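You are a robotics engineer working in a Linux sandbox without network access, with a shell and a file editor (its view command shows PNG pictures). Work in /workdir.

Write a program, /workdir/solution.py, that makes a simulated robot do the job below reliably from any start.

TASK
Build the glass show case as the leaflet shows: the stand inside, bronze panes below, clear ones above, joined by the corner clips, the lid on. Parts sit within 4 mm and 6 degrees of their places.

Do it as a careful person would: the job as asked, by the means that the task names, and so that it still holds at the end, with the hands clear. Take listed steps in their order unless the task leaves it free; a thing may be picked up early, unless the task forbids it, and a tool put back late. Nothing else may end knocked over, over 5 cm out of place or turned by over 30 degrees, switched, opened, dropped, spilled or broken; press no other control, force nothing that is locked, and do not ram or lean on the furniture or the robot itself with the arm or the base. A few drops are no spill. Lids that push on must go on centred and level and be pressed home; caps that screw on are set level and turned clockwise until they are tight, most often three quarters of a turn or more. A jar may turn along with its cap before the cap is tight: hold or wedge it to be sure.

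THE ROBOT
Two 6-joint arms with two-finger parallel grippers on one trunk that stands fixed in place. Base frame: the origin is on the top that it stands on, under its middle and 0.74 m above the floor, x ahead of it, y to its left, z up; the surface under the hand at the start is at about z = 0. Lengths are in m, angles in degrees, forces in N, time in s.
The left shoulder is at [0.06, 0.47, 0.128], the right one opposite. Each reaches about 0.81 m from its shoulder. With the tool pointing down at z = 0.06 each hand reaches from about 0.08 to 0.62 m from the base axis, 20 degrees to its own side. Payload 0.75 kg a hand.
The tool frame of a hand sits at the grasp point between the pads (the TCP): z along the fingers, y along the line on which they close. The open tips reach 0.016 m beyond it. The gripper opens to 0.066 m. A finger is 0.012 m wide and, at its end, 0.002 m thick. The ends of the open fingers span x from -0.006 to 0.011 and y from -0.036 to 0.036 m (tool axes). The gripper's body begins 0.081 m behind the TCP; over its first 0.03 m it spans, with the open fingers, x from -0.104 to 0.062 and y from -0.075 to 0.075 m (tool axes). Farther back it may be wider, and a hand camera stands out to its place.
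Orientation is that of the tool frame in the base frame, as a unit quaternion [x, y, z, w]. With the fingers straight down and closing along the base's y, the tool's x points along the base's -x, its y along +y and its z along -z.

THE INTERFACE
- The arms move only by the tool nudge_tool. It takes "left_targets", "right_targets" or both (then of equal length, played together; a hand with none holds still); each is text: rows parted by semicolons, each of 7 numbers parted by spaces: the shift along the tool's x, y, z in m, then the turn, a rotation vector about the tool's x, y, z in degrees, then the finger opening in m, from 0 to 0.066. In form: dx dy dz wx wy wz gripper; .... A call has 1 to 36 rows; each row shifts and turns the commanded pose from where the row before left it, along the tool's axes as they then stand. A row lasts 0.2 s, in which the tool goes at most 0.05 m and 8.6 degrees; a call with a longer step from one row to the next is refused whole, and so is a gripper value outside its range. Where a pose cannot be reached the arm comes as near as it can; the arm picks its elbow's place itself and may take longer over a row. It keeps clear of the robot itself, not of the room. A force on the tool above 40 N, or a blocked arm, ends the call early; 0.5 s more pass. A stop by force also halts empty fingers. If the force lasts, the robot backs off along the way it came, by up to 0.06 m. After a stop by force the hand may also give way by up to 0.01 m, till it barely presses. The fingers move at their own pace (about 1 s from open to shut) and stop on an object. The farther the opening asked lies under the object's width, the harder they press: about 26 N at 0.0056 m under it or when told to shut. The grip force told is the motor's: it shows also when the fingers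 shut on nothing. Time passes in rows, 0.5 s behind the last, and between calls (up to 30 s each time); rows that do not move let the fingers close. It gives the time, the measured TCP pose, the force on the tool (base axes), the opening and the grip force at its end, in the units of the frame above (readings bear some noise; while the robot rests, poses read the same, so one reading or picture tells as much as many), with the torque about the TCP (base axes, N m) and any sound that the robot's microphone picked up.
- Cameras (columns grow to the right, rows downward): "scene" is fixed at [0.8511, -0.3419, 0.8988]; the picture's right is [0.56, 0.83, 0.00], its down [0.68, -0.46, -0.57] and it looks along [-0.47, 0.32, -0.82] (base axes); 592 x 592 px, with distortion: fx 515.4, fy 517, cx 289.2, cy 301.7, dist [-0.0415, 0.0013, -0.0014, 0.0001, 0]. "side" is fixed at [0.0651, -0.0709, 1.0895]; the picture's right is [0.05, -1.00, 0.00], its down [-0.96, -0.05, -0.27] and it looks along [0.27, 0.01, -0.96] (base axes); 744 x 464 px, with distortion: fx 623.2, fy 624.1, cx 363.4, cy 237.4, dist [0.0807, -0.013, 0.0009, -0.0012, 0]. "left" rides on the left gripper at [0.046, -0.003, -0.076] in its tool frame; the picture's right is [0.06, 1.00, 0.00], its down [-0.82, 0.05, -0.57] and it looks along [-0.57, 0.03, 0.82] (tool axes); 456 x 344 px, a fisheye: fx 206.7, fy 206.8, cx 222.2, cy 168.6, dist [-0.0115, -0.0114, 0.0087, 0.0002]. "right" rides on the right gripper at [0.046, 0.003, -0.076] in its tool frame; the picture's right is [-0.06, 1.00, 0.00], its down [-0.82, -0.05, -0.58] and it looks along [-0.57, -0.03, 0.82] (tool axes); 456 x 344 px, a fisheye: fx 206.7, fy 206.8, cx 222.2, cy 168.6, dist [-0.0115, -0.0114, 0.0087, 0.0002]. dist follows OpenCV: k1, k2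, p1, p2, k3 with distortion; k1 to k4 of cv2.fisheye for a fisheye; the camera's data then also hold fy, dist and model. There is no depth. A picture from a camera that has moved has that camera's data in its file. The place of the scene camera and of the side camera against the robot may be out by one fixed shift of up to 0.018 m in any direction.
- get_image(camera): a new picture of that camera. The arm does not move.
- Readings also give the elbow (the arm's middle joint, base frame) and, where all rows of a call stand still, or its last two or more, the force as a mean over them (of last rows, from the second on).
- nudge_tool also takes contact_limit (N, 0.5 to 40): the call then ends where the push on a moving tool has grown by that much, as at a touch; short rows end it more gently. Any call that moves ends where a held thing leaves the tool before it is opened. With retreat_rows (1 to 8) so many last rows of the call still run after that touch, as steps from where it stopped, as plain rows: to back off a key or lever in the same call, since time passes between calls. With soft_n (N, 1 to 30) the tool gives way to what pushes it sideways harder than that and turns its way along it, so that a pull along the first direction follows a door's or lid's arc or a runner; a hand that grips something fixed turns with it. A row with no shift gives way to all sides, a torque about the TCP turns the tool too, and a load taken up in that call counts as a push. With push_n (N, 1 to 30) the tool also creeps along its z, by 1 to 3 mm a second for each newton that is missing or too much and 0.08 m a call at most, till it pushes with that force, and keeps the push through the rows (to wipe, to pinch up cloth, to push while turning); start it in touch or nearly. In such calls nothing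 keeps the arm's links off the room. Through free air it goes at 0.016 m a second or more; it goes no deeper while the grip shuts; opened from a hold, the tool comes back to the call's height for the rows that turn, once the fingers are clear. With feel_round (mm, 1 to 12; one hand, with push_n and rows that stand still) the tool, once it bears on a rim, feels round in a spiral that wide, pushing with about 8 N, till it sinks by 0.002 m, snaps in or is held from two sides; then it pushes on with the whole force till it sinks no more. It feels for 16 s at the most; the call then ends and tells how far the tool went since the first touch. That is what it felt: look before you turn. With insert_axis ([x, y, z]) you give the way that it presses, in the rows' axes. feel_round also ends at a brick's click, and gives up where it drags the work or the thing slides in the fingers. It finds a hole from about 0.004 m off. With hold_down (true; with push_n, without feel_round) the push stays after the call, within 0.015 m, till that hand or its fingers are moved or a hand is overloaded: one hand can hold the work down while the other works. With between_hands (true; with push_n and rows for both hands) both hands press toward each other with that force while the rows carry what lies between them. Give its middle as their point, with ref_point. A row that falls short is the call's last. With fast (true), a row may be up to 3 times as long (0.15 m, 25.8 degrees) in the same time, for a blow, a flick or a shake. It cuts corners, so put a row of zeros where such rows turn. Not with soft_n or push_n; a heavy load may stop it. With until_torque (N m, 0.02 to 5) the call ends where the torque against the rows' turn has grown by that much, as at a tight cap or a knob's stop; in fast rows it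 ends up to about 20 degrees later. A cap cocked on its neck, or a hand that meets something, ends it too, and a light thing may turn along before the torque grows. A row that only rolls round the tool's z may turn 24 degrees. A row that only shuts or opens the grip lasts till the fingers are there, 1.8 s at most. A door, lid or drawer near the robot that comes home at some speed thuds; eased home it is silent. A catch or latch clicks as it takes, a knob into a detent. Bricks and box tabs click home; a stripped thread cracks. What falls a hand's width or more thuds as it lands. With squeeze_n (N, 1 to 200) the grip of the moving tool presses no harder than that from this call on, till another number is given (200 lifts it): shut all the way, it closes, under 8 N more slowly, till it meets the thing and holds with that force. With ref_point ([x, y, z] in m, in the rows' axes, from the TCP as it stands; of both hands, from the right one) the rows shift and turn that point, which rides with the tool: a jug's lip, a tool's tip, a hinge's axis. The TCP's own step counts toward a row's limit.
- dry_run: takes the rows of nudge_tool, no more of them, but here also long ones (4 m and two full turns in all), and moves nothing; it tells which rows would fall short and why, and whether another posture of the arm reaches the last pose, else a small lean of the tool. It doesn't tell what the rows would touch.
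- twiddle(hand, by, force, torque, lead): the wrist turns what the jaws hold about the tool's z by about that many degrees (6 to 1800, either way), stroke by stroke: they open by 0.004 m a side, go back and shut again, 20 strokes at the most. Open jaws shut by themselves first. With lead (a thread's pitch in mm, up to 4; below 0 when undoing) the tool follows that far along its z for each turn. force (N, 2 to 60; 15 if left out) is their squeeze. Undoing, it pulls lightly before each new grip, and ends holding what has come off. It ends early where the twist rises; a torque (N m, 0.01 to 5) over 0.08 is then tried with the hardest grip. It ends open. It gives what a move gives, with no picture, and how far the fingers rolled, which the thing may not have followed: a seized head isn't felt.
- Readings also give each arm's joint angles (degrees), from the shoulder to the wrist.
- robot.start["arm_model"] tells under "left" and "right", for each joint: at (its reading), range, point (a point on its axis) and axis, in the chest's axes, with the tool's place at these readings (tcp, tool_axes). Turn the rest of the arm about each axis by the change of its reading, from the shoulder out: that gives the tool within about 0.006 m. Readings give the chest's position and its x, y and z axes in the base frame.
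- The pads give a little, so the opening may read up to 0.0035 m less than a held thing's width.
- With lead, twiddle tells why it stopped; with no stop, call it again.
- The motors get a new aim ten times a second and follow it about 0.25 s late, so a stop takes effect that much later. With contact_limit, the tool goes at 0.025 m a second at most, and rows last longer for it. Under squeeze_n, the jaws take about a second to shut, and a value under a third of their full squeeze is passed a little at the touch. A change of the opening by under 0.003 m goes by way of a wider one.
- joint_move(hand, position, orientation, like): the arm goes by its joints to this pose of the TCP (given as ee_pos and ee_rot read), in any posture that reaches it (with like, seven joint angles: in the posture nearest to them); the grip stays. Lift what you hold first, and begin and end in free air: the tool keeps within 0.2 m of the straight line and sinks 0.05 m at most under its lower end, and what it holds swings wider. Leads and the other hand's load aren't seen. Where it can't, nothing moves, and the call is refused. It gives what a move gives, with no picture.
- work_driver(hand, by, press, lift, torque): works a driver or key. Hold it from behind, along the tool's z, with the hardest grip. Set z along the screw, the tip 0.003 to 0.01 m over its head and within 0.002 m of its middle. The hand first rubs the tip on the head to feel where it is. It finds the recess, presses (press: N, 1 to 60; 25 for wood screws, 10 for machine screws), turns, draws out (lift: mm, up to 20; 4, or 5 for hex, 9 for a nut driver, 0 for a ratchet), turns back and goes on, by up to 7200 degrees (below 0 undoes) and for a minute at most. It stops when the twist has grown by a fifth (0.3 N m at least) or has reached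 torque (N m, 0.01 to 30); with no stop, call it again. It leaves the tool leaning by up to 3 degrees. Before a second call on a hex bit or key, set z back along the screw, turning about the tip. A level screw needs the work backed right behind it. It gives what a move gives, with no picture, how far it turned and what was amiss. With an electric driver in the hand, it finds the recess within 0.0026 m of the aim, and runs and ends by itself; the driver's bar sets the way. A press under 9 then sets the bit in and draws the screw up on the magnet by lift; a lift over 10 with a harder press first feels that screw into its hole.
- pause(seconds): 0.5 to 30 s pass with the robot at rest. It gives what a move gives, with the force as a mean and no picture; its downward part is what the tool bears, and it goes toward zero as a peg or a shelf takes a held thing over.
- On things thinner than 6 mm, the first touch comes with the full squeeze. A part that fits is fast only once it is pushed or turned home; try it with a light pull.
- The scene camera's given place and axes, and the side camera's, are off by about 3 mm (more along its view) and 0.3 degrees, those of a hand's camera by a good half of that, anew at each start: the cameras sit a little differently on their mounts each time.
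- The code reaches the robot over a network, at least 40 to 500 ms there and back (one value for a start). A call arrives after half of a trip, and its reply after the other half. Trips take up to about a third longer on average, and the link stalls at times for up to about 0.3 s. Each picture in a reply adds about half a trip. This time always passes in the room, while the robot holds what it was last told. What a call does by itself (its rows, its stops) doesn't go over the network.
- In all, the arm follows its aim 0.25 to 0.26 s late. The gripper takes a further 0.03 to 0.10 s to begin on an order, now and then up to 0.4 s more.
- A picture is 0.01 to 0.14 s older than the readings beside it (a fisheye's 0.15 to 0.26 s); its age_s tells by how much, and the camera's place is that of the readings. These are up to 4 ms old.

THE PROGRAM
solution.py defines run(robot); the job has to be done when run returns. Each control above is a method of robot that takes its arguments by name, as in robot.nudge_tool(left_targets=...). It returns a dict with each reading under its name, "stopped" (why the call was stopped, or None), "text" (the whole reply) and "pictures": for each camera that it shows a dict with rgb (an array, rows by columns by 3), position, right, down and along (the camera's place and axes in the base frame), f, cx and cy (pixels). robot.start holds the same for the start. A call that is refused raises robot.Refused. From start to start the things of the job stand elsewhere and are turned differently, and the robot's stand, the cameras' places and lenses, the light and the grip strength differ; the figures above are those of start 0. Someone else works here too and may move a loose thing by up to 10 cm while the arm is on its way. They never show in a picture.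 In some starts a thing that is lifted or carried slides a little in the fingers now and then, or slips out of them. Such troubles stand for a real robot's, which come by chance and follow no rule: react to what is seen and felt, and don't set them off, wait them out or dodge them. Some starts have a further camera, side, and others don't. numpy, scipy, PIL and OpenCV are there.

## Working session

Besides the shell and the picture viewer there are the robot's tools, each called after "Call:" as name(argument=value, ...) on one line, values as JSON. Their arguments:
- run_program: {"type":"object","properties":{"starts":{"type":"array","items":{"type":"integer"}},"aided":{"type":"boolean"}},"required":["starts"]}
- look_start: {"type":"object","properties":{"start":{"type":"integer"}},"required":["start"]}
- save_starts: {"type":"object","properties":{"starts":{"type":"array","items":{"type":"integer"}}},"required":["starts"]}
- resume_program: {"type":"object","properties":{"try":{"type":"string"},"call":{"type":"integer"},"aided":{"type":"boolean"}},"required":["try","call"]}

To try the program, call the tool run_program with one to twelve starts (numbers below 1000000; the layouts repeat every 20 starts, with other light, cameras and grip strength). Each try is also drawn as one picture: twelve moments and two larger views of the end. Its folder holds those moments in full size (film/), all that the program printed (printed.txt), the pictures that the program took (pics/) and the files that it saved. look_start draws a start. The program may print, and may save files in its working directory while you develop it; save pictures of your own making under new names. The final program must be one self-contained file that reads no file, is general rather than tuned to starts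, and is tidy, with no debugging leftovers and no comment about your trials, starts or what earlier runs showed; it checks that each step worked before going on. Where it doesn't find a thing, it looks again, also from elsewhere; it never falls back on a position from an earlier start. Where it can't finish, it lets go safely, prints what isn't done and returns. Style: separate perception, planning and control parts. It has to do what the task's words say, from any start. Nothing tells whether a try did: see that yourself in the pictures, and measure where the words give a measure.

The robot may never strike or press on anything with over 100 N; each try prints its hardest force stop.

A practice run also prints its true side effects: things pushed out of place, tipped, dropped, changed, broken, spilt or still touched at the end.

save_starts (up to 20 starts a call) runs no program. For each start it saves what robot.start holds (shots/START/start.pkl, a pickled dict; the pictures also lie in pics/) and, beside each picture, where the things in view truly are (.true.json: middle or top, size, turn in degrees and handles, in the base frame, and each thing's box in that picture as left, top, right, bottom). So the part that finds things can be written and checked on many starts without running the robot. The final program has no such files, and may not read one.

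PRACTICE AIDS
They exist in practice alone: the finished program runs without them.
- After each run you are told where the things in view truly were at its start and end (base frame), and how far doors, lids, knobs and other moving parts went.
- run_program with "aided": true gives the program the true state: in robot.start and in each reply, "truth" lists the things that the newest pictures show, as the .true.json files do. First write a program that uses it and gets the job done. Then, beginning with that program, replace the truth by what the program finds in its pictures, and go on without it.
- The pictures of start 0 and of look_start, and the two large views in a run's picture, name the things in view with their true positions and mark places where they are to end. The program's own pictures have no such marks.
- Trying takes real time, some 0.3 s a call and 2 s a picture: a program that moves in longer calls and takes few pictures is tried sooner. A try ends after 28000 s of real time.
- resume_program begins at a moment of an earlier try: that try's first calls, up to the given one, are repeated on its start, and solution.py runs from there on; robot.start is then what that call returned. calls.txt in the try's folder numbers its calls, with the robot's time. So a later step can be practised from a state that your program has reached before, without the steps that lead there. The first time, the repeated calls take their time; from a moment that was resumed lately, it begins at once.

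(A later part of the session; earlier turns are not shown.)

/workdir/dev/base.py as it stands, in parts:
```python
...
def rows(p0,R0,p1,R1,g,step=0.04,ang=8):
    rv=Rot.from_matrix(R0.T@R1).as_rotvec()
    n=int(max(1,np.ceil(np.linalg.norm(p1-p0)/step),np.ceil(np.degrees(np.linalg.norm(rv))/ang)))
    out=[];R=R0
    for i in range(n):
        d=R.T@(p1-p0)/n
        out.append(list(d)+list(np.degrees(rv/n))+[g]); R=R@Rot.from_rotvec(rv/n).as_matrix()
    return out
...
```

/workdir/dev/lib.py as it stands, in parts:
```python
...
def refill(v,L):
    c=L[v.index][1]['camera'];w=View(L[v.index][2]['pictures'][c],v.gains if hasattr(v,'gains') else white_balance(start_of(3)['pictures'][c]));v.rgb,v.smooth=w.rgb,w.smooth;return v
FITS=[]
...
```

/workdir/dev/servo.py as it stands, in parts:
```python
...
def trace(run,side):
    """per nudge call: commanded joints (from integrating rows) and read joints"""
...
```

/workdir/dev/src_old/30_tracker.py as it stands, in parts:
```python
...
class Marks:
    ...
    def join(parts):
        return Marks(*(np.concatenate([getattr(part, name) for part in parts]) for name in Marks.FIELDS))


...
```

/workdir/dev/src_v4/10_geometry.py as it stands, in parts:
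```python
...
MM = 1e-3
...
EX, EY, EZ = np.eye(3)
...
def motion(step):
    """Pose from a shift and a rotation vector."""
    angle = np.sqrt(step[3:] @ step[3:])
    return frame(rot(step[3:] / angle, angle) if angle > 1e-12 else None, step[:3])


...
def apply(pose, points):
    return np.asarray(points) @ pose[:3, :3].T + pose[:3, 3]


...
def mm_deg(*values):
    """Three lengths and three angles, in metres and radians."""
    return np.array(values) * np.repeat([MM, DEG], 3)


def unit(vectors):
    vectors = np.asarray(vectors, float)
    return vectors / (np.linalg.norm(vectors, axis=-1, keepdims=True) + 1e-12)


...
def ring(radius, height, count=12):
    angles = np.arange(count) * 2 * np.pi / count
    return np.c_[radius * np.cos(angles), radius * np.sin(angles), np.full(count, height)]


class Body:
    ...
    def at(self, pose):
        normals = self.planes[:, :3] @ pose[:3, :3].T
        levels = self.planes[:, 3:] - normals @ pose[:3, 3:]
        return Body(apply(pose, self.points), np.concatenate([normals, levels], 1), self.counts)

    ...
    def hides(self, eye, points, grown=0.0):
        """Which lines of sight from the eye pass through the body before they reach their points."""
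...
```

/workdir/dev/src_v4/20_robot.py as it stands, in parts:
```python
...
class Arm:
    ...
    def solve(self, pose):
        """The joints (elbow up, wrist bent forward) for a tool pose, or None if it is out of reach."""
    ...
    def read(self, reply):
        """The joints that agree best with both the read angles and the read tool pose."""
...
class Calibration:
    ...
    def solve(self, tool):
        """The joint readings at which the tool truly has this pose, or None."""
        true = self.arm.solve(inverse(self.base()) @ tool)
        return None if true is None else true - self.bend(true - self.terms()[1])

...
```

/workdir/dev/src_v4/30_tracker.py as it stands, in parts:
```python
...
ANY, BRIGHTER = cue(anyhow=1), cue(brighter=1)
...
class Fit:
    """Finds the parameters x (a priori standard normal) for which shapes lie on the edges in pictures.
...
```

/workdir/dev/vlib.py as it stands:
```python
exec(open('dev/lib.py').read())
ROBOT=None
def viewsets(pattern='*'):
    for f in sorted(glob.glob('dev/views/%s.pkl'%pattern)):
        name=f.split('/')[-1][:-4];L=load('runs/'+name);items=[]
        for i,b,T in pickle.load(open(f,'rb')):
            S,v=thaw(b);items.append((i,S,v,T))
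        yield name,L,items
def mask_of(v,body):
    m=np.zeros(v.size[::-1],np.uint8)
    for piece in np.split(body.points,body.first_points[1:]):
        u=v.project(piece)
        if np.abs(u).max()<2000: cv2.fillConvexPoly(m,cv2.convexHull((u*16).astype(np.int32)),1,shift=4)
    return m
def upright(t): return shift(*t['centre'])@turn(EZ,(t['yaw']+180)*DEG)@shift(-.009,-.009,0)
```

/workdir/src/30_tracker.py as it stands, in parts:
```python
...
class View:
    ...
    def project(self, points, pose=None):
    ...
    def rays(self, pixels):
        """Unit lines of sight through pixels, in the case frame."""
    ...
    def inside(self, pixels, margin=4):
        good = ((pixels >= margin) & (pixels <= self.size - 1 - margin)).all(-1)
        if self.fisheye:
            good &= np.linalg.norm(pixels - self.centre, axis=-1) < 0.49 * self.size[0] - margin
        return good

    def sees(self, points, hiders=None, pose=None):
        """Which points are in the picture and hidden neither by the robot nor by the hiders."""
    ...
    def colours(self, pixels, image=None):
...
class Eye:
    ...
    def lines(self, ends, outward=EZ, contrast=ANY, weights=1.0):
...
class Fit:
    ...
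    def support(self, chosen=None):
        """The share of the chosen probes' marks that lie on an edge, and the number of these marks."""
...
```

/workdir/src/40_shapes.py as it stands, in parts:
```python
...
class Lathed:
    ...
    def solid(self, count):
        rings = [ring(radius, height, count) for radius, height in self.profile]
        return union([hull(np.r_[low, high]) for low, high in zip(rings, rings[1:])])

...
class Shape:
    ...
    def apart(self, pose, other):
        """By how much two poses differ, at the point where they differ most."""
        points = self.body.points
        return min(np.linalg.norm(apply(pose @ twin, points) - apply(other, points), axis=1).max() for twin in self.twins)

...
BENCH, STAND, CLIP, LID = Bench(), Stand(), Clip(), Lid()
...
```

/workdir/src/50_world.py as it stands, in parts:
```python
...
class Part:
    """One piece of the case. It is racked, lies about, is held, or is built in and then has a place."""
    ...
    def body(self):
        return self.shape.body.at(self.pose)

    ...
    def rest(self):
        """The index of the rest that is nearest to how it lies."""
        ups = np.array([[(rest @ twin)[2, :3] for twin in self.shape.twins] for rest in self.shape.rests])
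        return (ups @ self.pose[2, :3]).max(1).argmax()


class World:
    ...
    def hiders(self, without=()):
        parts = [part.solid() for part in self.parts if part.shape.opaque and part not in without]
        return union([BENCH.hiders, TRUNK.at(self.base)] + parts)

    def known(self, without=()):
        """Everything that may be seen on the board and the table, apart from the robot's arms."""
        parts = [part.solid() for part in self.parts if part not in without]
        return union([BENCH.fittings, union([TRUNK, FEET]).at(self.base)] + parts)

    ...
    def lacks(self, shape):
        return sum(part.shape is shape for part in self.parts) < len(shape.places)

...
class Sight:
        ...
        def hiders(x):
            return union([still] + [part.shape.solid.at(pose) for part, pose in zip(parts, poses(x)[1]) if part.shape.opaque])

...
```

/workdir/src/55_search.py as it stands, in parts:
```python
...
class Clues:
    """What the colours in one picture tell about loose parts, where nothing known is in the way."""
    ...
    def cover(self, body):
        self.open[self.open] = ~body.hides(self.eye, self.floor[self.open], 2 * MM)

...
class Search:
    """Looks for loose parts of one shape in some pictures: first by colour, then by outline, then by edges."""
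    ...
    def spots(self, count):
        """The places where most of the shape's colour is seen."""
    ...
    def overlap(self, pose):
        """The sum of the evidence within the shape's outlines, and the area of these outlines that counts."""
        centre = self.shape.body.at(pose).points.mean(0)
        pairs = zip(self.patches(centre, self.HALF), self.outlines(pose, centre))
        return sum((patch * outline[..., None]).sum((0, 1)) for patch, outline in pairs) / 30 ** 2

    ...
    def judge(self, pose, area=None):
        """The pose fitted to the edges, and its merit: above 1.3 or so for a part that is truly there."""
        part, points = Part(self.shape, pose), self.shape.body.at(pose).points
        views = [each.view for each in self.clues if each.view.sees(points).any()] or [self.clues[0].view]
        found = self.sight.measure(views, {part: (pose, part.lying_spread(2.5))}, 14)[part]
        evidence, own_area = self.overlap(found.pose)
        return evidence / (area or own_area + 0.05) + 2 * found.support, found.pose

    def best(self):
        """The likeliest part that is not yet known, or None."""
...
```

View /workdir/v/a.png

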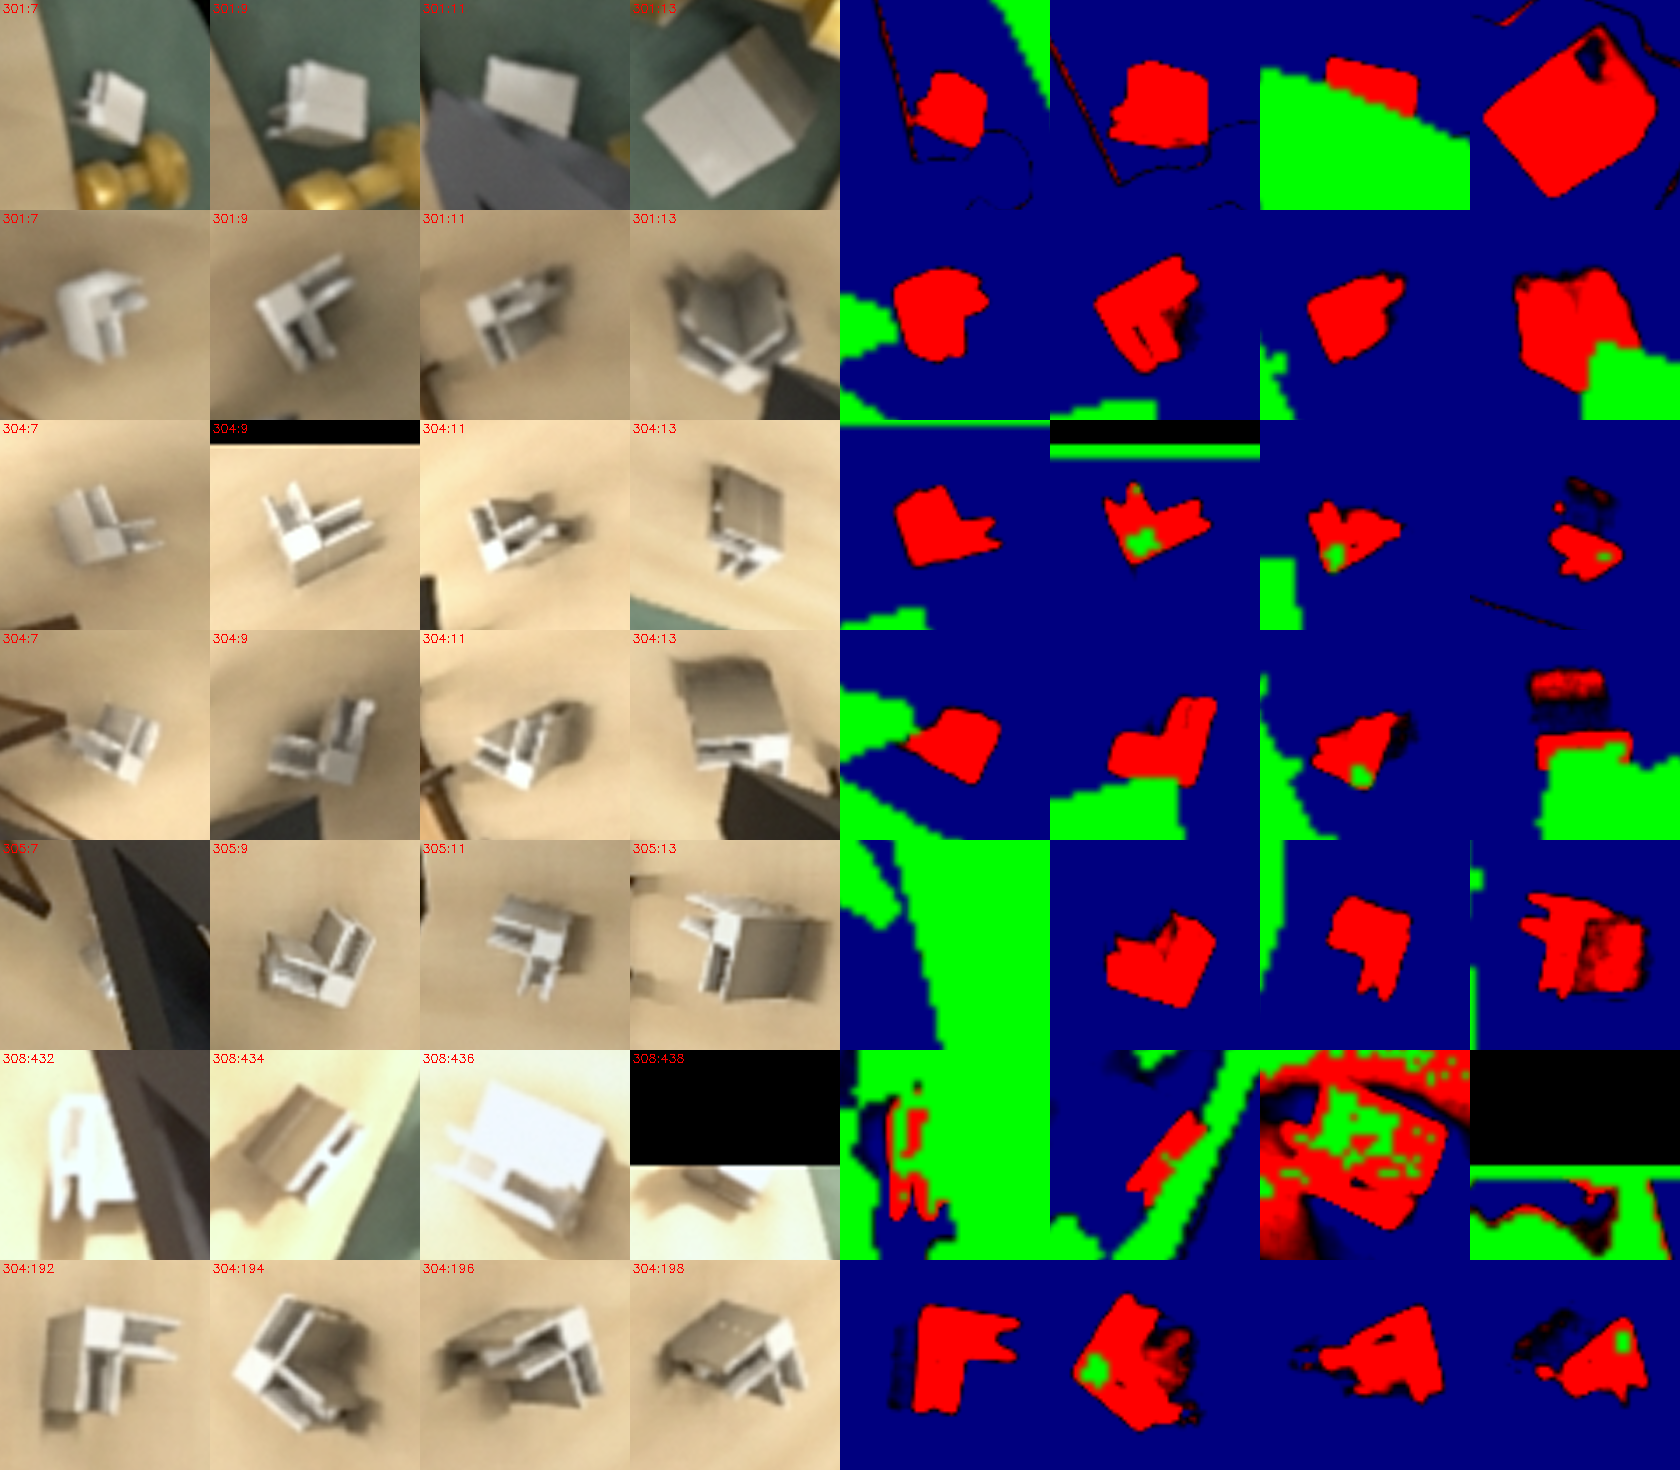

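```bash
cd /workdir; cp -r src dev/src_v5; cat dev/mkviews.py; cat > dev/feat.py <<'EOF'
# usage: feat.py pattern out : candidate features for clips near true clips
exec(open('dev/vlib.py').read())
if os.environ.get('X'): exec(os.environ['X'])
def verdict(shape,pose,t):
    c=apply(pose,(shape.solid.points.max(0)+shape.solid.points.min(0))/2);e=np.linalg.norm(t['centre']-c)
    tilt=np.degrees(np.arccos(abs(pose[2,2])));ok=e<.004 and abs(tilt-min(t['tilt'],180-t['tilt']))<12
    if ok and t['tilt']==0: ok=shape.apart(pose,upright(t))<.005
    return ok,e
def inner_marks(self,eye):
    m=eye.lines(self.edges,contrast=ANY);s=m.points-eye.point;a=unit(np.cross(m.tangents,s))
    one,other=(self.solid.hides(eye.point,eye.point+3*(s+side*.45*MM*a)) for side in (1,-1))
    return m[one&other&~self.solid.hides(eye.point,m.points,-.35*MM)]
class Inner:
    def marks(s,eye): return inner_marks(CLIP,eye)
def render(view,body,pixels):
    eye=view.pose[:3,3];rays=view.rays(pixels)
    start=body.planes[:,:3]@eye+body.planes[:,3];rate=rays@body.planes[:,:3].T+1e-13;hit=-start/rate
    ent=np.where(rate<0,hit,0);enter=np.maximum.reduceat(ent,body.first_planes,axis=1);leave=np.minimum.reduceat(np.where(rate>0,hit,9),body.first_planes,axis=1)
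    depth=np.where(enter<leave,enter,np.inf).min(1);ok=np.isfinite(depth)
    face=np.abs(ent-np.where(ok,depth,0)[:,None]).argmin(1)
    return ok,eye+rays*np.where(ok,depth,0)[:,None],body.planes[face,:3]
SKY=unit(np.r_[[EZ],ring(.6,1,5),ring(1.8,1,7)])
def shading(C,pose):
    out=[];body=CLIP.solid.at(pose)
    for c in C:
        v=c.view;u=v.project(body.points);lo,hi=u.min(0),u.max(0)
        if not v.sees(body.points).any(): continue
        st=max(np.ptp(u,axis=0).max()/36,.5);px=np.stack(np.meshgrid(np.arange(lo[0],hi[0],st),np.arange(lo[1],hi[1],st)),-1);sh=px.shape[:2];px=px.reshape(-1,2)
        ok,P,N=render(v,body,px);sky=np.zeros(len(P))
        for d in SKY:
            m=ok&(N@d>0);st0=P[m]+.1*MM*N[m];rate=body.planes[:,:3]@d+1e-13;hit=-(st0@body.planes[:,:3].T+body.planes[:,3])/rate
            en=np.maximum.reduceat(np.where(rate<0,hit,0),body.first_planes,axis=1);le=np.minimum.reduceat(np.where(rate>0,hit,9),body.first_planes,axis=1)
            sky[m]+=(N[m]@d)*~(np.maximum(en,0)<le).any(1)
        F=np.c_[ok,sky/9,N*ok[:,None]].reshape(*sh,-1).astype(np.float32);F=cv2.GaussianBlur(F,(0,0),1./st).reshape(len(px),-1)
        cnt=v.colours(px,cv2.resize(c.open.astype(np.float32),tuple(v.size)))*v.inside(px);m=(F[:,0]>.85)&v.sees(np.where(ok[:,None],P,pose[:3,3]))
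        if m.sum()<40: continue
        y=np.log(v.colours(px[m]).mean(-1)+10);F=F[m];y0=y-y.mean();w=m.sum()/max(ok.sum(),1)
        def r2(A):
            A=A-A.mean(0);b=np.linalg.solve(A.T@A+.003*len(A)*np.eye(A.shape[1]),A.T@y0);return ((y0-A@b)**2).mean()
        s0=F[:,1]-F[:,1].mean();z0=F[:,4]-F[:,4].mean()
        out.append((w,(s0@y0)/len(y)/np.sqrt((s0.var()+.003)*(y.var()+.003)),(z0@y0)/len(y)/np.sqrt((z0.var()+.01)*(y.var()+.003)),np.log(y.var()+.003),np.log(r2(F[:,1:])+.003),np.log(r2(F[:,2:])+.003)))
    if not out: return np.zeros(5)
    out=np.array(out);return out[:,0]@out[:,1:]/out[:,0].sum()
def groups_of(name,items):
    tr=open('runs/%s/trace.txt'%name).read().split('\n');by={i:(S,v,T) for i,S,v,T in items}
    groups=[[i for i in by if i<=22][1:]]
    for l in tr:
        if l.endswith(' search'):
            k=int(l.split()[0]);g=[i for i in by if k<i<=k+9][:3]
            if len(g)==3 and len(groups)<int(os.environ.get('G',4)): groups.append(g)
    return by,groups
if __name__=='__main__':
  R=[]
  for name,L,items in viewsets(sys.argv[1]):
    by,groups=groups_of(name,items)
    for g in groups:
        S=by[g[-1]][0];V=[refill(by[i][1],L) for i in g];T={(t['name'],*t['centre'].round(2)):t for i in g for t in by[i][2] if t['centre'][2]<.055}.values()
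        S.world.parts=[p for p in S.world.parts if p.racked or p.place is not None]
        C=[Clues(v,S.world.known()) for v in V]
        for shape in (LID,STAND):
            p=Search(S,C,shape).best() if S.world.lacks(shape) else None
            if p: S.world.parts.append(p);[c.cover(p.solid()) for c in C]
        s=Search(S,C,CLIP);spots=s.spots(9)
        for spot in spots:
            t=min((t for t in T if 'clip' in t['name']),key=lambda t:np.linalg.norm(t['centre'][:2]-spot[:2]),default=None)
            d=9 if t is None else np.linalg.norm(t['centre'][:2]-spot[:2])
            poses=s.poses(spot);ev,area=s.overlap(poses[0]);rows=[]
            if not ev>.15*area+.1 and d>.02: continue
            for pose in poses:
                m,p=s.judge(pose,area);sup=FITS[-1].support()[0];e2,a2=s.overlap(p)
                vs=[v for v in V if v.sees(CLIP.body.at(p).points).any()] or V[:1];H=S.world.hiders()
                sp=np.diag(mm_deg(.3,.3,.3,.1,.1,.1))
                f=Fit(lambda x:[(v,v.pose,Inner(),p@motion(sp@x)) for v in vs],6,lambda x:H,(3,),0)
                ok,e=verdict(CLIP,p,t) if t else (False,9)
                rows.append(dict(ok=ok,e=e,rest=Part(CLIP,p).rest(),pose=p,f=np.r_[e2/area,e2/(a2+.05),sup,*f.support(),shading(C,p)]))
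            R.append(dict(name=name[-3:],g=g[0],d=d,spot=spot,area=area,rows=rows,t=t))
            print(name[-3:],g[0],'%.0f'%(d/MM),'a%.1f'%area,'tilt',t and t['tilt'],' | '.join('%s r%d %s'%('OK' if r['ok'] else '%.0f'%(r['e']/MM),r['rest'],' '.join('%.2f'%x for x in r['f'][[0,2,3,5,6]])) for r in rows[:3]),'' if any(r['ok'] for r in rows) else 'NONE',flush=True)
  pickle.dump(R,open(sys.argv[2],'wb'))
EOF
(python3 dev/feat.py '018_start30[0-4]' /tmp/f1.pkl > /tmp/f1.txt 2>&1 &  python3 dev/feat.py '018_start3[01][5689]' /tmp/f2.pkl > /tmp/f2.txt 2>&1; python3 dev/feat.py '018_start31[02]' /tmp/f3.pkl > /tmp/f3.txt 2>&1; wait); cat /tmp/f?.txt | grep NONE | cut -c1-150; cat /tmp/f?.txt | wc -l; head -20 /tmp/f1.txt
```

```text
# usage: mkviews.py rundir... : replays looks of the left hand that show loose parts -> dev/views/<name>.pkl
exec(open('dev/lib.py').read())
os.makedirs('dev/views',exist_ok=True)
for d in sys.argv[1:]:
    L=load(d);pl=np.array([t for l in L for t in (l[2].get('truth') or []) if t['name']=='case plinth'][0]['centre'])*(1,1,0);out=[]
    for tag,i,b in snaps(d):
        if tag!='look' or i+1>=len(L): continue
        T=[dict(t,centre=np.array(t['centre'])-pl) for t in L[i+1][2].get('truth') or []]
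        loose=[t for t in T if t['name'] in('corner clip','display stand','case lid') and t['centre'][2]<.055]
        ROBOT=Replay(L,i);S,hand=thaw(b)
        if hand.part is not None or not any(np.linalg.norm(t['centre']-hand.tool()[:3,3])<.33 for t in loose): continue
        v=S.look(hand);v.index=i+1;out.append((i+1,freeze((S,v)),T))
    pickle.dump(out,open('dev/views/%s.pkl'%d.split('/')[-1],'wb'));print(d,len(out),flush=True)
300 4 264 a0.4 tilt 0 271 r2 0.56 0.01 0.07 0.59 0.53 | 275 r0 0.55 0.05 0.10 0.57 0.37 | 269 r1 0.55 0.05 0.16 0.25 -0.20 NONE
300 4 203 a0.8 tilt 0 217 r1 0.31 0.28 0.11 0.16 0.16 | 216 r1 0.30 0.29 0.07 -0.14 -0.15 | 216 r0 0.28 0.31 0.18 -0.06 -0.09 NONE
300 42 621 a3.9 tilt 0 604 r0 0.67 0.11 0.17 -0.64 -0.49 | 604 r0 0.63 0.22 0.48 -0.28 -0.34 | 606 r2 0.61 0.28 0.10 -0.39 -0.35 NONE
300 42 642 a4.0 tilt 0 625 r0 0.69 0.08 0.14 -0.27 -0.31 | 625 r2 0.68 0.17 0.05 -0.50 -0.32 | 625 r2 0.67 0.20 0.22 -0.21 -0.05 NONE
300 42 561 a1.7 tilt 0 575 r2 0.56 0.46 0.31 -0.43 -0.09 | 574 r2 0.55 0.40 0.30 -0.20 0.04 | 571 r1 0.52 0.13 0.30 0.14 0.52 NONE
300 42 544 a2.2 tilt 0 561 r0 0.46 0.24 0.33 -0.31 -0.21 | 561 r0 0.45 0.35 0.28 -0.18 -0.25 | 561 r2 0.37 0.23 0.11 -0.49 -0.46 NONE
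300 42 549 a2.1 tilt 0 532 r0 0.41 0.11 0.21 -0.39 -0.44 | 532 r2 0.34 0.32 0.34 -0.29 -0.26 | 532 r2 0.34 0.40 0.42 -0.17 -0.17 NONE
300 52 207 a0.8 tilt 0 219 r1 0.64 0.21 0.09 -0.16 -0.21 | 219 r1 0.66 0.23 0.03 -0.24 -0.37 | 220 r2 0.60 0.28 0.09 0.57 0.66 NONE
300 52 20 a0.3 tilt 0 8 r2 0.58 0.52 0.27 0.06 0.11 | 5 r1 0.65 0.44 0.23 0.04 -0.05 | 3 r1 0.52 0.44 0.28 0.68 0.49 NONE
300 62 625 a4.0 tilt 0 608 r0 0.70 0.05 0.13 -0.67 -0.50 | 608 r0 0.69 0.14 0.37 -0.33 -0.37 | 609 r2 0.65 0.25 0.24 -0.46 -0.38 NONE
300 62 632 a4.1 tilt 0 616 r0 0.80 0.05 0.19 -0.69 -0.55 | 616 r0 0.78 0.11 0.30 -0.35 -0.39 | 619 r2 0.77 0.19 0.07 -0.44 -0.26 NONE
300 62 545 a2.1 tilt 0 528 r0 0.50 0.19 0.32 -0.37 -0.41 | 528 r0 0.46 0.12 0.36 -0.65 -0.51 | 528 r2 0.44 0.38 0.42 -0.31 -0.26 NONE
300 62 561 a1.6 tilt 0 546 r0 0.56 0.05 0.27 -0.40 -0.45 | 544 r2 0.55 0.19 0.30 -0.25 -0.24 | 575 r2 0.55 0.47 0.35 -0.38 -0.05 NONE
300 62 780 a3.1 tilt 0 764 r0 0.62 0.12 0.37 0.40 0.39 | 764 r0 0.62 0.17 0.36 0.63 0.49 | 764 r2 0.60 0.05 0.06 0.18 0.10 NONE
301 7 7 a4.2 tilt 0 2 r0 0.81 0.39 0.52 0.37 0.28 | 8 r0 0.78 0.31 0.28 0.15 0.10 | 7 r0 0.67 0.24 0.37 0.11 0.15 NONE
301 7 101 a3.0 tilt 0 102 r0 0.47 0.17 0.18 -0.10 -0.27 | 106 r0 0.38 0.17 0.19 -0.01 -0.06 | 114 r2 0.37 0.21 0.25 -0.10 -0.30 NONE
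301 7 761 a0.4 tilt 0 757 r2 0.62 0.43 0.11 0.01 0.02 | 756 r1 0.66 0.20 0.15 0.13 0.36 | 757 r1 0.64 0.32 0.14 -0.52 -0.30 NONE
301 238 215 a0.7 tilt 90 233 r1 0.25 0.23 0.10 -0.10 0.09 | 231 r2 0.23 0.30 0.11 0.02 0.19 | 232 r1 0.25 0.25 0.05 -0.33 -0.31 NONE
301 255 195 a0.7 tilt 90 210 r1 0.72 0.19 0.03 -0.22 -0.29 | 211 r1 0.68 0.18 0.18 0.36 0.43 | 209 r1 0.70 0.22 0.09 -0.07 -0.08 NONE
301 255 943 a1.3 tilt 90 927 r0 0.60 0.13 0.31 0.49 0.41 | 926 r0 0.60 0.20 0.14 0.51 0.20 | 926 r0 0.61 0.11 0.24 0.52 0.47 NONE
301 255 843 a1.2 tilt 90 869 r0 0.58 0.18 0.07 0.35 0.15 | 856 r0 0.58 0.17 0.17 0.60 0.39 | 865 r0 0.58 0.12 0.11 0.40 0.22 NONE
301 255 902 a1.8 tilt 90 886 r0 0.64 0.23 0.34 0.30 0.14 | 886 r2 0.63 0.30 0.38 0.20 0.16 | 886 r0 0.64 0.26 0.49 0.30 0.28 NONE
301 255 822 a1.6 tilt 90 811 r2 0.64 0.43 0.58 0.38 0.37 | 809 r0 0.65 0.28 0.44 0.34 0.08 | 810 r0 0.65 0.25 0.36 0.37 0.36 NONE
302 7 645 a2.4 tilt 0 645 r2 0.91 0.14 0.00 -0.02 -0.02 | 645 r1 0.83 0.05 0.01 0.08 0.14 | 642 r1 0.81 0.03 0.01 0.09 0.12 NONE
302 7 611 a2.3 tilt 0 629 r2 0.87 0.02 0.00 0.05 0.03 | 633 r2 0.85 0.10 0.00 0.03 0.02 | 628 r1 0.76 0.01 0.00 -0.14 -0.14 NONE
302 7 580 a2.4 tilt 0 589 r2 0.78 0.05 0.02 0.02 -0.01 | 592 r2 0.67 0.08 0.01 0.02 0.00 | 591 r1 0.63 0.05 0.02 -0.03 -0.04 NONE
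302 7 75 a4.2 tilt 0 87 r1 0.70 0.08 0.04 -0.13 -0.16 | 89 r2 0.66 0.04 0.03 0.21 0.16 | 87 r2 0.63 0.01 0.00 -0.05 -0.04 NONE
302 7 62 a4.2 tilt 0 68 r1 0.69 0.08 0.05 -0.14 -0.16 | 62 r2 0.66 0.05 0.02 0.20 0.15 | 63 r2 0.65 0.12 0.22 0.07 0.04 NONE
303 4 159 a0.6 tilt 0 152 r0 0.73 0.15 0.20 -0.49 -0.43 | 150 r0 0.73 0.18 0.07 -0.53 -0.36 | 166 r2 0.71 0.33 0.48 -0.25 -0.22 NONE
303 4 846 a0.3 tilt 0 861 r0 0.55 0.08 0.22 0.07 0.05 | 862 r0 0.55 0.06 0.34 0.24 -0.07 | 861 r0 0.55 0.11 0.29 0.08 0.12 NONE
304 7 464 a2.1 tilt 0 475 r1 0.86 0.13 0.10 0.15 0.15 | 474 r1 0.86 0.13 0.14 0.10 -0.03 | 475 r0 0.82 0.09 0.17 -0.06 -0.07 NONE
304 7 387 a2.0 tilt 0 374 r0 0.81 0.15 0.18 0.01 0.02 | 370 r0 0.82 0.11 0.17 -0.01 0.04 | 371 r0 0.82 0.17 0.30 0.15 -0.07 NONE
304 7 300 a2.4 tilt 0 317 r0 0.71 0.15 0.10 0.01 -0.01 | 317 r0 0.69 0.11 0.12 0.03 0.07 | 319 r1 0.68 0.19 0.14 0.00 0.00 NONE
304 7 576 a3.7 tilt 0 578 r0 0.58 0.03 0.01 -0.05 -0.05 | 583 r1 0.54 0.04 0.03 0.01 0.03 | 586 r1 0.53 0.04 0.02 -0.03 -0.10 NONE
304 7 579 a5.5 tilt 0 591 r0 0.36 0.03 0.01 -0.00 0.02 | 583 r0 0.31 0.03 0.01 0.05 0.07 | 576 r1 0.24 0.03 0.01 0.14 0.14 NONE
304 24 11 a3.1 tilt 0 12 r0 0.89 0.46 0.30 0.43 0.35 | 17 r1 0.80 0.29 0.26 0.26 0.05 | 18 r1 0.76 0.20 0.30 0.34 0.13 NONE
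304 238 18 a1.7 tilt 0 25 r1 0.41 0.31 0.32 0.34 0.34 | 26 r1 0.34 0.27 0.27 0.48 0.38 | 23 r2 0.37 0.24 0.13 -0.10 -0.06 NONE
304 238 18 a1.7 tilt 0 5 r0 0.51 0.26 0.52 0.69 0.64 | 25 r1 0.43 0.19 0.25 0.55 0.40 | 11 r0 0.41 0.22 0.28 0.14 0.12 NONE
304 238 305 a1.4 tilt 0 320 r0 0.37 0.11 0.09 -0.29 -0.14 | 322 r0 0.35 0.12 0.25 -0.34 -0.39 | 323 r1 0.34 0.09 0.05 -0.08 0.13 NONE
304 238 390 a1.2 tilt 0 376 r1 0.37 0.08 0.03 -0.04 0.09 | 376 r1 0.35 0.12 0.18 0.01 -0.09 | 375 r0 0.34 0.05 0.09 0.03 -0.01 NONE
305 4 7 a7.6 tilt 0 3 r0 0.60 0.41 0.44 0.46 0.35 | 5 r0 0.53 0.24 0.33 0.18 0.11 | 5 r0 0.48 0.26 0.21 -0.06 -0.03 NONE
305 4 666 a0.8 tilt 0 670 r1 0.34 0.21 0.17 -0.14 -0.05 | 669 r0 0.26 0.22 0.09 -0.01 -0.04 | 675 r1 0.27 0.12 0.05 -0.05 0.03 NONE
305 4 163 a1.4 tilt 0 181 r1 0.39 0.19 0.02 -0.25 -0.27 | 181 r1 0.34 0.20 0.12 -0.01 0.19 | 175 r2 0.26 0.16 0.22 -0.09 -0.14 NONE
305 4 212 a1.2 tilt 0 202 r1 0.32 0.15 0.04 -0.35 -0.30 | 200 r1 0.31 0.14 0.24 0.33 0.48 | 199 r1 0.31 0.22 0.11 -0.14 -0.08 NONE
305 24 26 a1.8 tilt 0 13 r0 0.69 0.37 0.35 -0.02 -0.15 | 10 r2 0.67 0.39 0.32 0.55 0.37 | 13 r2 0.64 0.32 0.29 -0.37 -0.39 NONE
305 24 4 a1.8 tilt 0 31 r2 0.81 0.58 0.19 0.48 0.38 | 27 r1 0.80 0.57 0.45 -0.16 -0.41 | 27 r1 0.79 0.52 0.38 0.04 -0.08 NONE
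305 24 8 a2.4 tilt 0 4 r0 0.86 0.47 0.46 0.45 0.40 | 7 r1 0.82 0.22 0.26 0.01 -0.34 | 12 r0 0.80 0.32 0.26 0.24 0.20 NONE
305 24 411 a3.2 tilt 0 415 r1 0.31 0.08 0.01 -0.02 0.01 | 410 r0 0.27 0.04 0.00 0.04 0.04 | 409 r0 0.27 0.05 0.01 -0.01 0.01 NONE
305 24 28 a0.7 tilt 0 22 r1 0.80 0.51 0.35 0.15 0.16 | 7 r1 0.87 0.36 0.33 -0.03 -0.17 | 20 r2 0.73 0.46 0.29 -0.04 -0.02 NONE
305 24 710 a0.5 tilt 0 726 r2 0.41 0.27 0.09 0.15 0.13 | 728 r1 0.40 0.35 0.00 -0.02 -0.02 | 728 r1 0.40 0.30 0.01 0.12 0.16 NONE
305 24 60 a1.7 tilt 0 38 r0 0.38 0.32 0.32 -0.33 -0.36 | 38 r1 0.35 0.17 0.20 -0.16 0.04 | 38 r1 0.35 0.21 0.28 -0.38 -0.35 NONE
305 445 803 a2.9 tilt 0 800 r2 0.65 0.09 0.28 0.32 0.17 | 800 r0 0.64 0.21 0.20 0.62 0.49 | 800 r2 0.65 0.14 0.08 0.47 0.39 NONE
305 445 719 a2.5 tilt 0 743 r0 0.68 0.19 0.41 0.47 0.28 | 742 r2 0.68 0.21 0.14 0.75 0.71 | 725 r2 0.67 0.23 0.35 0.43 0.33 NONE
305 445 764 a3.2 tilt 0 780 r0 0.52 0.17 0.26 0.53 0.32 | 780 r2 0.43 0.06 0.15 0.51 0.31 | 780 r2 0.42 0.05 0.33 0.29 0.01 NONE
305 445 835 a1.0 tilt 0 819 r0 0.83 0.15 0.22 -0.06 0.01 | 823 r2 0.80 0.04 0.45 0.65 0.68 | 819 r2 0.78 0.06 0.24 -0.30 -0.26 NONE
306 7 113 a0.5 tilt 0 127 r1 0.63 0.49 0.04 -0.08 -0.19 | 128 r1 0.63 0.50 0.19 0.36 0.27 | 127 r1 0.61 0.46 0.33 0.51 0.29 NONE
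306 7 440 a0.3 tilt 0 440 r0 0.66 0.08 0.04 -0.03 -0.04 | 447 r2 0.65 0.10 0.02 -0.01 -0.02 | 456 r0 0.68 0.07 0.04 -0.04 0.00 NONE
306 24 4 a2.5 tilt 0 3 r1 0.95 0.75 0.30 0.14 0.09 | 4 r0 0.80 0.65 0.45 -0.22 -0.25 | 6 r0 0.80 0.42 0.22 -0.14 -0.15 NONE
306 24 27 a3.4 tilt 0 45 r1 0.54 0.28 0.31 0.14 0.33 | 43 r1 0.48 0.21 0.34 0.58 0.72 | 48 r0 0.40 0.39 0.28 -0.39 -0.41 NONE
306 24 873 a1.3 tilt 0 889 r0 0.58 0.13 0.09 0.45 0.31 | 889 r2 0.58 0.01 0.32 0.62 0.37 | 887 r0 0.51 0.10 0.13 0.49 0.29 NONE
306 24 9 a1.4 tilt 0 30 r1 0.63 0.29 0.38 -0.12 -0.14 | 3 r1 0.58 0.25 0.31 -0.06 -0.31 | 4 r1 0.57 0.23 0.43 0.07 0.04 NONE
306 24 867 a1.2 tilt 0 884 r0 0.51 0.11 0.05 0.47 0.18 | 884 r0 0.50 0.03 0.04 0.63 0.56 | 884 r0 0.51 0.04 0.12 0.54 0.22 NONE
306 24 585 a0.8 tilt 0 570 r1 0.37 0.25 0.14 0.02 -0.20 | 569 r2 0.38 0.16 0.02 0.25 0.06 | 570 r0 0.37 0.15 0.04 -0.05 -0.05 NONE
306 24 568 a0.9 tilt 0 554 r0 0.37 0.22 0.08 0.10 0.12 | 565 r2 0.37 0.12 0.05 0.34 0.15 | 570 r1 0.34 0.25 0.14 0.02 -0.19 NONE
306 45 142 a0.9 tilt 0 159 r1 0.78 0.24 0.07 -0.56 -0.52 | 158 r2 0.74 0.41 0.08 0.09 0.20 | 158 r1 0.74 0.17 0.16 0.38 0.59 NONE
306 45 110 a0.8 tilt 0 129 r1 0.64 0.22 0.11 -0.22 -0.17 | 130 r1 0.61 0.15 0.10 0.05 0.28 | 130 r1 0.61 0.17 0.12 -0.42 -0.23 NONE
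306 332 147 a1.6 tilt 0 157 r2 0.76 0.21 0.28 0.11 -0.01 | 158 r2 0.73 0.24 0.05 0.08 0.04 | 157 r1 0.73 0.13 0.03 0.04 0.06 NONE
306 332 9 a2.2 tilt 0 4 r0 0.82 0.68 0.47 0.73 0.72 | 7 r1 0.76 0.45 0.29 0.02 -0.39 | 6 r1 0.76 0.51 0.30 -0.16 -0.59 NONE
306 332 181 a1.3 tilt 0 185 r2 0.68 0.29 0.27 -0.06 -0.13 | 192 r2 0.63 0.32 0.06 0.06 0.05 | 187 r1 0.60 0.16 0.05 -0.14 -0.14 NONE
306 332 489 a0.4 tilt 0 508 r0 0.43 0.13 0.06 0.10 0.05 | 500 r0 0.30 0.10 0.06 0.08 0.00 | 496 r2 0.26 0.12 0.01 0.22 0.15 NONE
306 332 460 a0.4 tilt 0 475 r0 0.45 0.15 0.00 0.06 0.04 | 472 r0 0.28 0.08 0.01 0.06 0.01 | 468 r2 0.20 0.12 0.02 0.19 0.12 NONE
308 4 65 a6.1 tilt 0 65 r0 0.90 0.05 0.02 -0.06 -0.07 | 66 r0 0.90 0.04 0.03 -0.06 -0.05 | 76 r1 0.77 0.08 0.04 0.04 0.08 NONE
308 4 167 a3.4 tilt 0 156 r2 0.89 0.04 0.06 0.03 0.01 | 154 r0 0.88 0.07 0.07 -0.11 -0.09 | 155 r2 0.87 0.05 0.06 0.02 0.01 NONE
308 4 134 a5.2 tilt 0 114 r0 0.91 0.07 0.05 0.05 0.01 | 114 r0 0.86 0.08 0.06 -0.01 -0.01 | 113 r1 0.76 0.09 0.06 -0.03 -0.03 NONE
308 4 134 a3.5 tilt 0 144 r2 0.89 0.04 0.04 -0.06 -0.04 | 144 r2 0.87 0.05 0.05 -0.02 -0.01 | 145 r0 0.86 0.07 0.02 -0.02 -0.03 NONE
308 4 238 a2.0 tilt 0 216 r0 0.92 0.07 0.07 0.09 0.04 | 227 r1 0.90 0.05 0.05 0.15 0.24 | 222 r2 0.84 0.05 0.03 -0.06 -0.08 NONE
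308 167 12 a2.9 tilt 0 26 r1 0.65 0.24 0.13 0.22 0.03 | 8 r0 0.59 0.30 0.19 0.25 0.34 | 14 r0 0.55 0.31 0.15 0.26 0.21 NONE
308 167 808 a2.7 tilt 0 792 r2 0.99 0.40 0.34 0.04 0.04 | 791 r0 0.99 0.30 0.12 -0.10 -0.16 | 792 r2 0.99 0.41 0.19 -0.06 -0.08 NONE
308 167 704 a2.5 tilt 0 730 r0 0.96 0.22 0.48 0.18 0.11 | 730 r0 0.97 0.28 0.48 -0.03 -0.02 | 727 r0 0.96 0.46 0.33 0.25 0.18 NONE
308 167 840 a1.7 tilt 0 857 r0 0.57 0.05 0.08 0.62 0.42 | 857 r2 0.52 0.04 0.08 0.68 0.16 | 857 r2 0.52 0.07 0.22 0.24 0.14 NONE
308 167 61 a1.3 tilt 0 66 r1 0.63 0.18 0.03 -0.03 -0.01 | 64 r0 0.51 0.16 0.06 -0.07 -0.09 | 66 r2 0.52 0.35 0.37 0.07 0.04 NONE
308 167 64 a2.6 tilt 0 57 r1 0.39 0.20 0.07 -0.01 -0.03 | 59 r0 0.36 0.15 0.06 0.08 0.12 | 60 r1 0.36 0.07 0.04 0.06 0.08 NONE
308 167 47 a2.6 tilt 0 57 r1 0.38 0.20 0.07 -0.01 -0.03 | 59 r0 0.36 0.14 0.06 0.08 0.12 | 50 r0 0.34 0.10 0.08 0.05 0.01 NONE
308 389 92 a2.2 tilt 0 93 r2 0.66 0.05 0.01 0.06 0.04 | 95 r1 0.65 0.06 0.02 -0.03 -0.04 | 86 r1 0.62 0.02 0.01 -0.04 -0.01 NONE
308 389 38 a2.3 tilt 0 37 r1 0.54 0.02 0.01 -0.03 -0.00 | 36 r1 0.51 0.03 0.01 -0.00 -0.00 | 42 r1 0.47 0.04 0.00 -0.00 -0.02 NONE
308 389 401 a0.9 tilt 0 391 r2 0.76 0.47 0.21 0.25 0.12 | 389 r2 0.73 0.39 0.12 -0.32 -0.43 | 391 r1 0.67 0.50 0.15 0.10 0.43 NONE
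308 389 67 a2.0 tilt 0 43 r1 0.54 0.04 0.00 -0.00 -0.01 | 43 r1 0.57 0.02 0.01 -0.02 -0.01 | 51 r2 0.55 0.02 0.01 -0.01 -0.02 NONE
308 389 102 a2.5 tilt 0 86 r1 0.41 0.00 0.00 0.00 0.01 | 86 r2 0.39 0.00 0.00 0.05 0.05 | 86 r1 0.38 0.00 0.00 0.07 0.03 NONE
308 389 52 a3.1 tilt 0 42 r1 0.33 0.05 0.02 0.05 0.10 | 40 r0 0.31 0.04 0.00 -0.09 -0.05 | 36 r0 0.29 0.04 0.05 0.07 0.08 NONE
308 389 795 a1.0 tilt 0 780 r1 0.69 0.23 0.29 -0.08 -0.08 | 780 r2 0.68 0.20 0.50 -0.09 0.02 | 780 r0 0.68 0.11 0.26 -0.03 -0.02 NONE
308 432 81 a1.3 tilt 90 80 r2 0.91 0.01 0.00 -0.01 -0.02 | 81 r2 0.91 0.01 0.00 0.00 0.01 | 78 r1 0.84 0.02 0.00 -0.00 -0.01 NONE
308 432 66 a1.4 tilt 90 80 r2 0.91 0.01 0.00 -0.01 -0.02 | 82 r2 0.91 0.01 0.00 -0.00 0.01 | 80 r2 0.86 0.02 0.00 0.02 0.01 NONE
308 432 59 a1.4 tilt 90 64 r2 0.84 0.02 0.00 0.01 0.01 | 65 r2 0.83 0.02 0.00 -0.01 0.02 | 50 r1 0.60 0.09 0.02 0.00 -0.00 NONE
308 432 5 a1.8 tilt 90 24 r2 0.47 0.25 0.09 0.02 0.02 | 24 r1 0.44 0.17 0.11 -0.14 -0.22 | 25 r1 0.36 0.17 0.15 -0.15 -0.04 NONE
309 7 93 a3.1 tilt 0 80 r2 0.24 0.09 0.12 -0.41 -0.29 | 81 r2 0.19 0.12 0.22 0.06 0.06 | 103 r1 0.19 0.08 0.20 -0.02 0.05 NONE
319 4 44 a8.7 tilt 0 25 r1 0.64 0.31 0.33 0.06 -0.01 | 21 r0 0.69 0.26 0.33 0.30 0.19 | 24 r0 0.60 0.26 0.31 0.04 -0.03 NONE
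319 24 422 a1.9 tilt 0 434 r1 0.44 0.07 0.00 -0.03 -0.02 | 432 r1 0.44 0.04 0.01 0.04 0.07 | 432 r0 0.43 0.04 0.01 -0.05 -0.05 NONE
319 24 47 a2.1 tilt 0 21 r1 0.82 0.63 0.42 0.58 -0.43 | 24 r0 0.79 0.68 0.44 0.25 0.12 | 24 r0 0.78 0.56 0.33 0.44 0.11 NONE
319 24 808 a0.8 tilt 0 825 r2 0.30 0.07 0.28 0.64 0.63 | 824 r0 0.21 0.01 0.33 0.26 0.17 | 824 r0 0.19 0.02 0.20 0.29 0.12 NONE
319 24 13 a0.3 tilt 0 11 r1 0.25 0.36 0.26 -0.26 -0.33 | 6 r1 0.60 0.22 0.30 0.07 0.14 | 4 r0 0.59 0.35 0.46 -0.08 -0.05 NONE
319 24 788 a0.5 tilt 0 798 r1 0.54 0.06 0.37 0.50 0.25 | 798 r1 0.53 0.25 0.50 -0.22 0.24 | 798 r0 0.52 0.03 0.38 0.46 0.41 NONE
319 35 1 a1.9 tilt 0 5 r0 0.77 0.42 0.49 0.49 0.46 | 8 r1 0.73 0.35 0.36 0.24 0.11 | 10 r1 0.72 0.29 0.30 0.22 0.20 NONE
319 35 9 a1.8 tilt 0 13 r1 0.67 0.31 0.56 0.32 0.27 | 13 r0 0.61 0.29 0.42 -0.12 -0.05 | 12 r0 0.58 0.24 0.38 -0.02 -0.10 NONE
319 35 177 a0.4 tilt 0 185 r0 0.56 0.21 0.11 -0.41 -0.32 | 186 r2 0.66 0.43 0.11 0.14 0.30 | 185 r0 0.51 0.26 0.18 -0.20 -0.23 NONE
319 302 789 a0.8 tilt 0 807 r0 0.53 0.13 0.28 0.44 0.24 | 807 r0 0.44 0.13 0.15 0.10 0.13 | 807 r2 0.43 0.16 0.23 0.44 0.31 NONE
319 302 184 a0.6 tilt 0 192 r1 0.59 0.19 0.08 0.14 0.24 | 193 r1 0.55 0.22 0.14 0.06 0.01 | 194 r2 0.56 0.23 0.13 -0.21 -0.10 NONE
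319 302 706 a0.7 tilt 0 687 r1 0.34 0.33 0.60 0.09 0.08 | 688 r0 0.31 0.12 0.35 0.15 0.02 | 732 r0 0.26 0.12 0.54 0.14 0.11 NONE
319 302 47 a2.9 tilt 0 20 r0 0.67 0.29 0.28 0.09 0.10 | 20 r0 0.68 0.34 0.23 0.24 0.17 | 19 r0 0.71 0.39 0.28 0.12 0.10 NONE
310 7 67 a1.4 tilt 90 69 r1 0.40 0.18 0.10 -0.26 -0.23 | 69 r1 0.36 0.20 0.20 -0.21 0.11 | 67 r1 0.34 0.18 0.20 -0.14 -0.08 NONE
312 4 165 a1.4 tilt 0 170 r2 0.33 0.13 0.33 0.27 0.02 | 178 r2 0.34 0.11 0.17 0.22 0.15 | 172 r0 0.29 0.15 0.07 0.19 0.18 NONE
312 4 746 a0.5 tilt 0 752 r2 0.32 0.29 0.06 0.11 0.07 | 757 r2 0.28 0.23 0.16 0.11 -0.02 | 747 r0 0.21 0.19 0.02 -0.07 -0.11 NONE
195
300 4 8 a6.9 tilt 0 OK r0 0.83 0.66 0.55 0.41 0.20 | 3 r1 0.67 0.35 0.38 0.06 -0.07 | 10 r0 0.66 0.24 0.30 0.19 0.20 
300 4 4 a6.1 tilt 0 OK r0 0.87 0.70 0.45 0.30 0.10 | 2 r1 0.71 0.36 0.38 0.03 -0.12 | 11 r2 0.73 0.28 0.27 0.34 0.21 
300 4 9 a4.3 tilt 0 OK r0 0.89 0.68 0.49 0.37 0.03 | 5 r1 0.76 0.43 0.34 0.25 0.08 | 2 r1 0.71 0.51 0.34 0.03 -0.13 
300 4 6 a3.7 tilt 0 OK r0 0.95 0.76 0.51 0.29 0.01 | 2 r1 0.86 0.52 0.31 -0.15 -0.18 | 7 r1 0.75 0.26 0.27 0.13 0.06 
300 4 264 a0.4 tilt 0 271 r2 0.56 0.01 0.07 0.59 0.53 | 275 r0 0.55 0.05 0.10 0.57 0.37 | 269 r1 0.55 0.05 0.16 0.25 -0.20 NONE
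300 4 203 a0.8 tilt 0 217 r1 0.31 0.28 0.11 0.16 0.16 | 216 r1 0.30 0.29 0.07 -0.14 -0.15 | 216 r0 0.28 0.31 0.18 -0.06 -0.09 NONE
300 42 4 a3.5 tilt 0 OK r0 0.90 0.69 0.51 0.63 0.39 | 1 r1 0.81 0.43 0.33 0.05 -0.01 | 1 r1 0.76 0.38 0.35 0.06 -0.12 
300 42 9 a3.6 tilt 0 OK r0 0.91 0.73 0.52 0.55 0.26 | 4 r1 0.84 0.41 0.29 0.18 -0.04 | 6 r1 0.73 0.32 0.28 0.07 -0.07 
300 42 4 a3.4 tilt 0 OK r0 0.94 0.75 0.57 0.55 0.24 | 1 r1 0.82 0.44 0.38 0.13 0.12 | 2 r1 0.76 0.48 0.39 -0.13 -0.33 
300 42 4 a3.1 tilt 0 OK r0 0.87 0.50 0.48 0.68 0.63 | 2 r1 0.83 0.38 0.19 0.16 -0.11 | 8 r2 0.78 0.31 0.30 0.01 -0.01 
300 42 621 a3.9 tilt 0 604 r0 0.67 0.11 0.17 -0.64 -0.49 | 604 r0 0.63 0.22 0.48 -0.28 -0.34 | 606 r2 0.61 0.28 0.10 -0.39 -0.35 NONE
300 42 642 a4.0 tilt 0 625 r0 0.69 0.08 0.14 -0.27 -0.31 | 625 r2 0.68 0.17 0.05 -0.50 -0.32 | 625 r2 0.67 0.20 0.22 -0.21 -0.05 NONE
300 42 561 a1.7 tilt 0 575 r2 0.56 0.46 0.31 -0.43 -0.09 | 574 r2 0.55 0.40 0.30 -0.20 0.04 | 571 r1 0.52 0.13 0.30 0.14 0.52 NONE
300 42 544 a2.2 tilt 0 561 r0 0.46 0.24 0.33 -0.31 -0.21 | 561 r0 0.45 0.35 0.28 -0.18 -0.25 | 561 r2 0.37 0.23 0.11 -0.49 -0.46 NONE
300 42 549 a2.1 tilt 0 532 r0 0.41 0.11 0.21 -0.39 -0.44 | 532 r2 0.34 0.32 0.34 -0.29 -0.26 | 532 r2 0.34 0.40 0.42 -0.17 -0.17 NONE
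300 52 6 a4.3 tilt 0 3 r1 0.88 0.59 0.36 0.14 0.30 | OK r0 0.85 0.57 0.62 0.37 0.35 | 2 r1 0.83 0.56 0.19 0.44 0.31 
300 52 4 a3.2 tilt 0 OK r0 0.90 0.55 0.50 0.59 0.54 | 4 r1 0.89 0.50 0.37 0.21 0.24 | 8 r2 0.85 0.45 0.37 0.07 0.04 
300 52 2 a4.6 tilt 0 2 r1 0.74 0.40 0.28 -0.08 -0.38 | OK r0 0.74 0.55 0.37 0.65 0.61 | 4 r1 0.75 0.40 0.36 0.32 0.32 
300 52 207 a0.8 tilt 0 219 r1 0.64 0.21 0.09 -0.16 -0.21 | 219 r1 0.66 0.23 0.03 -0.24 -0.37 | 220 r2 0.60 0.28 0.09 0.57 0.66 NONE
300 52 20 a0.3 tilt 0 8 r2 0.58 0.52 0.27 0.06 0.11 | 5 r1 0.65 0.44 0.23 0.04 -0.05 | 3 r1 0.52 0.44 0.28 0.68 0.49 NONE
```

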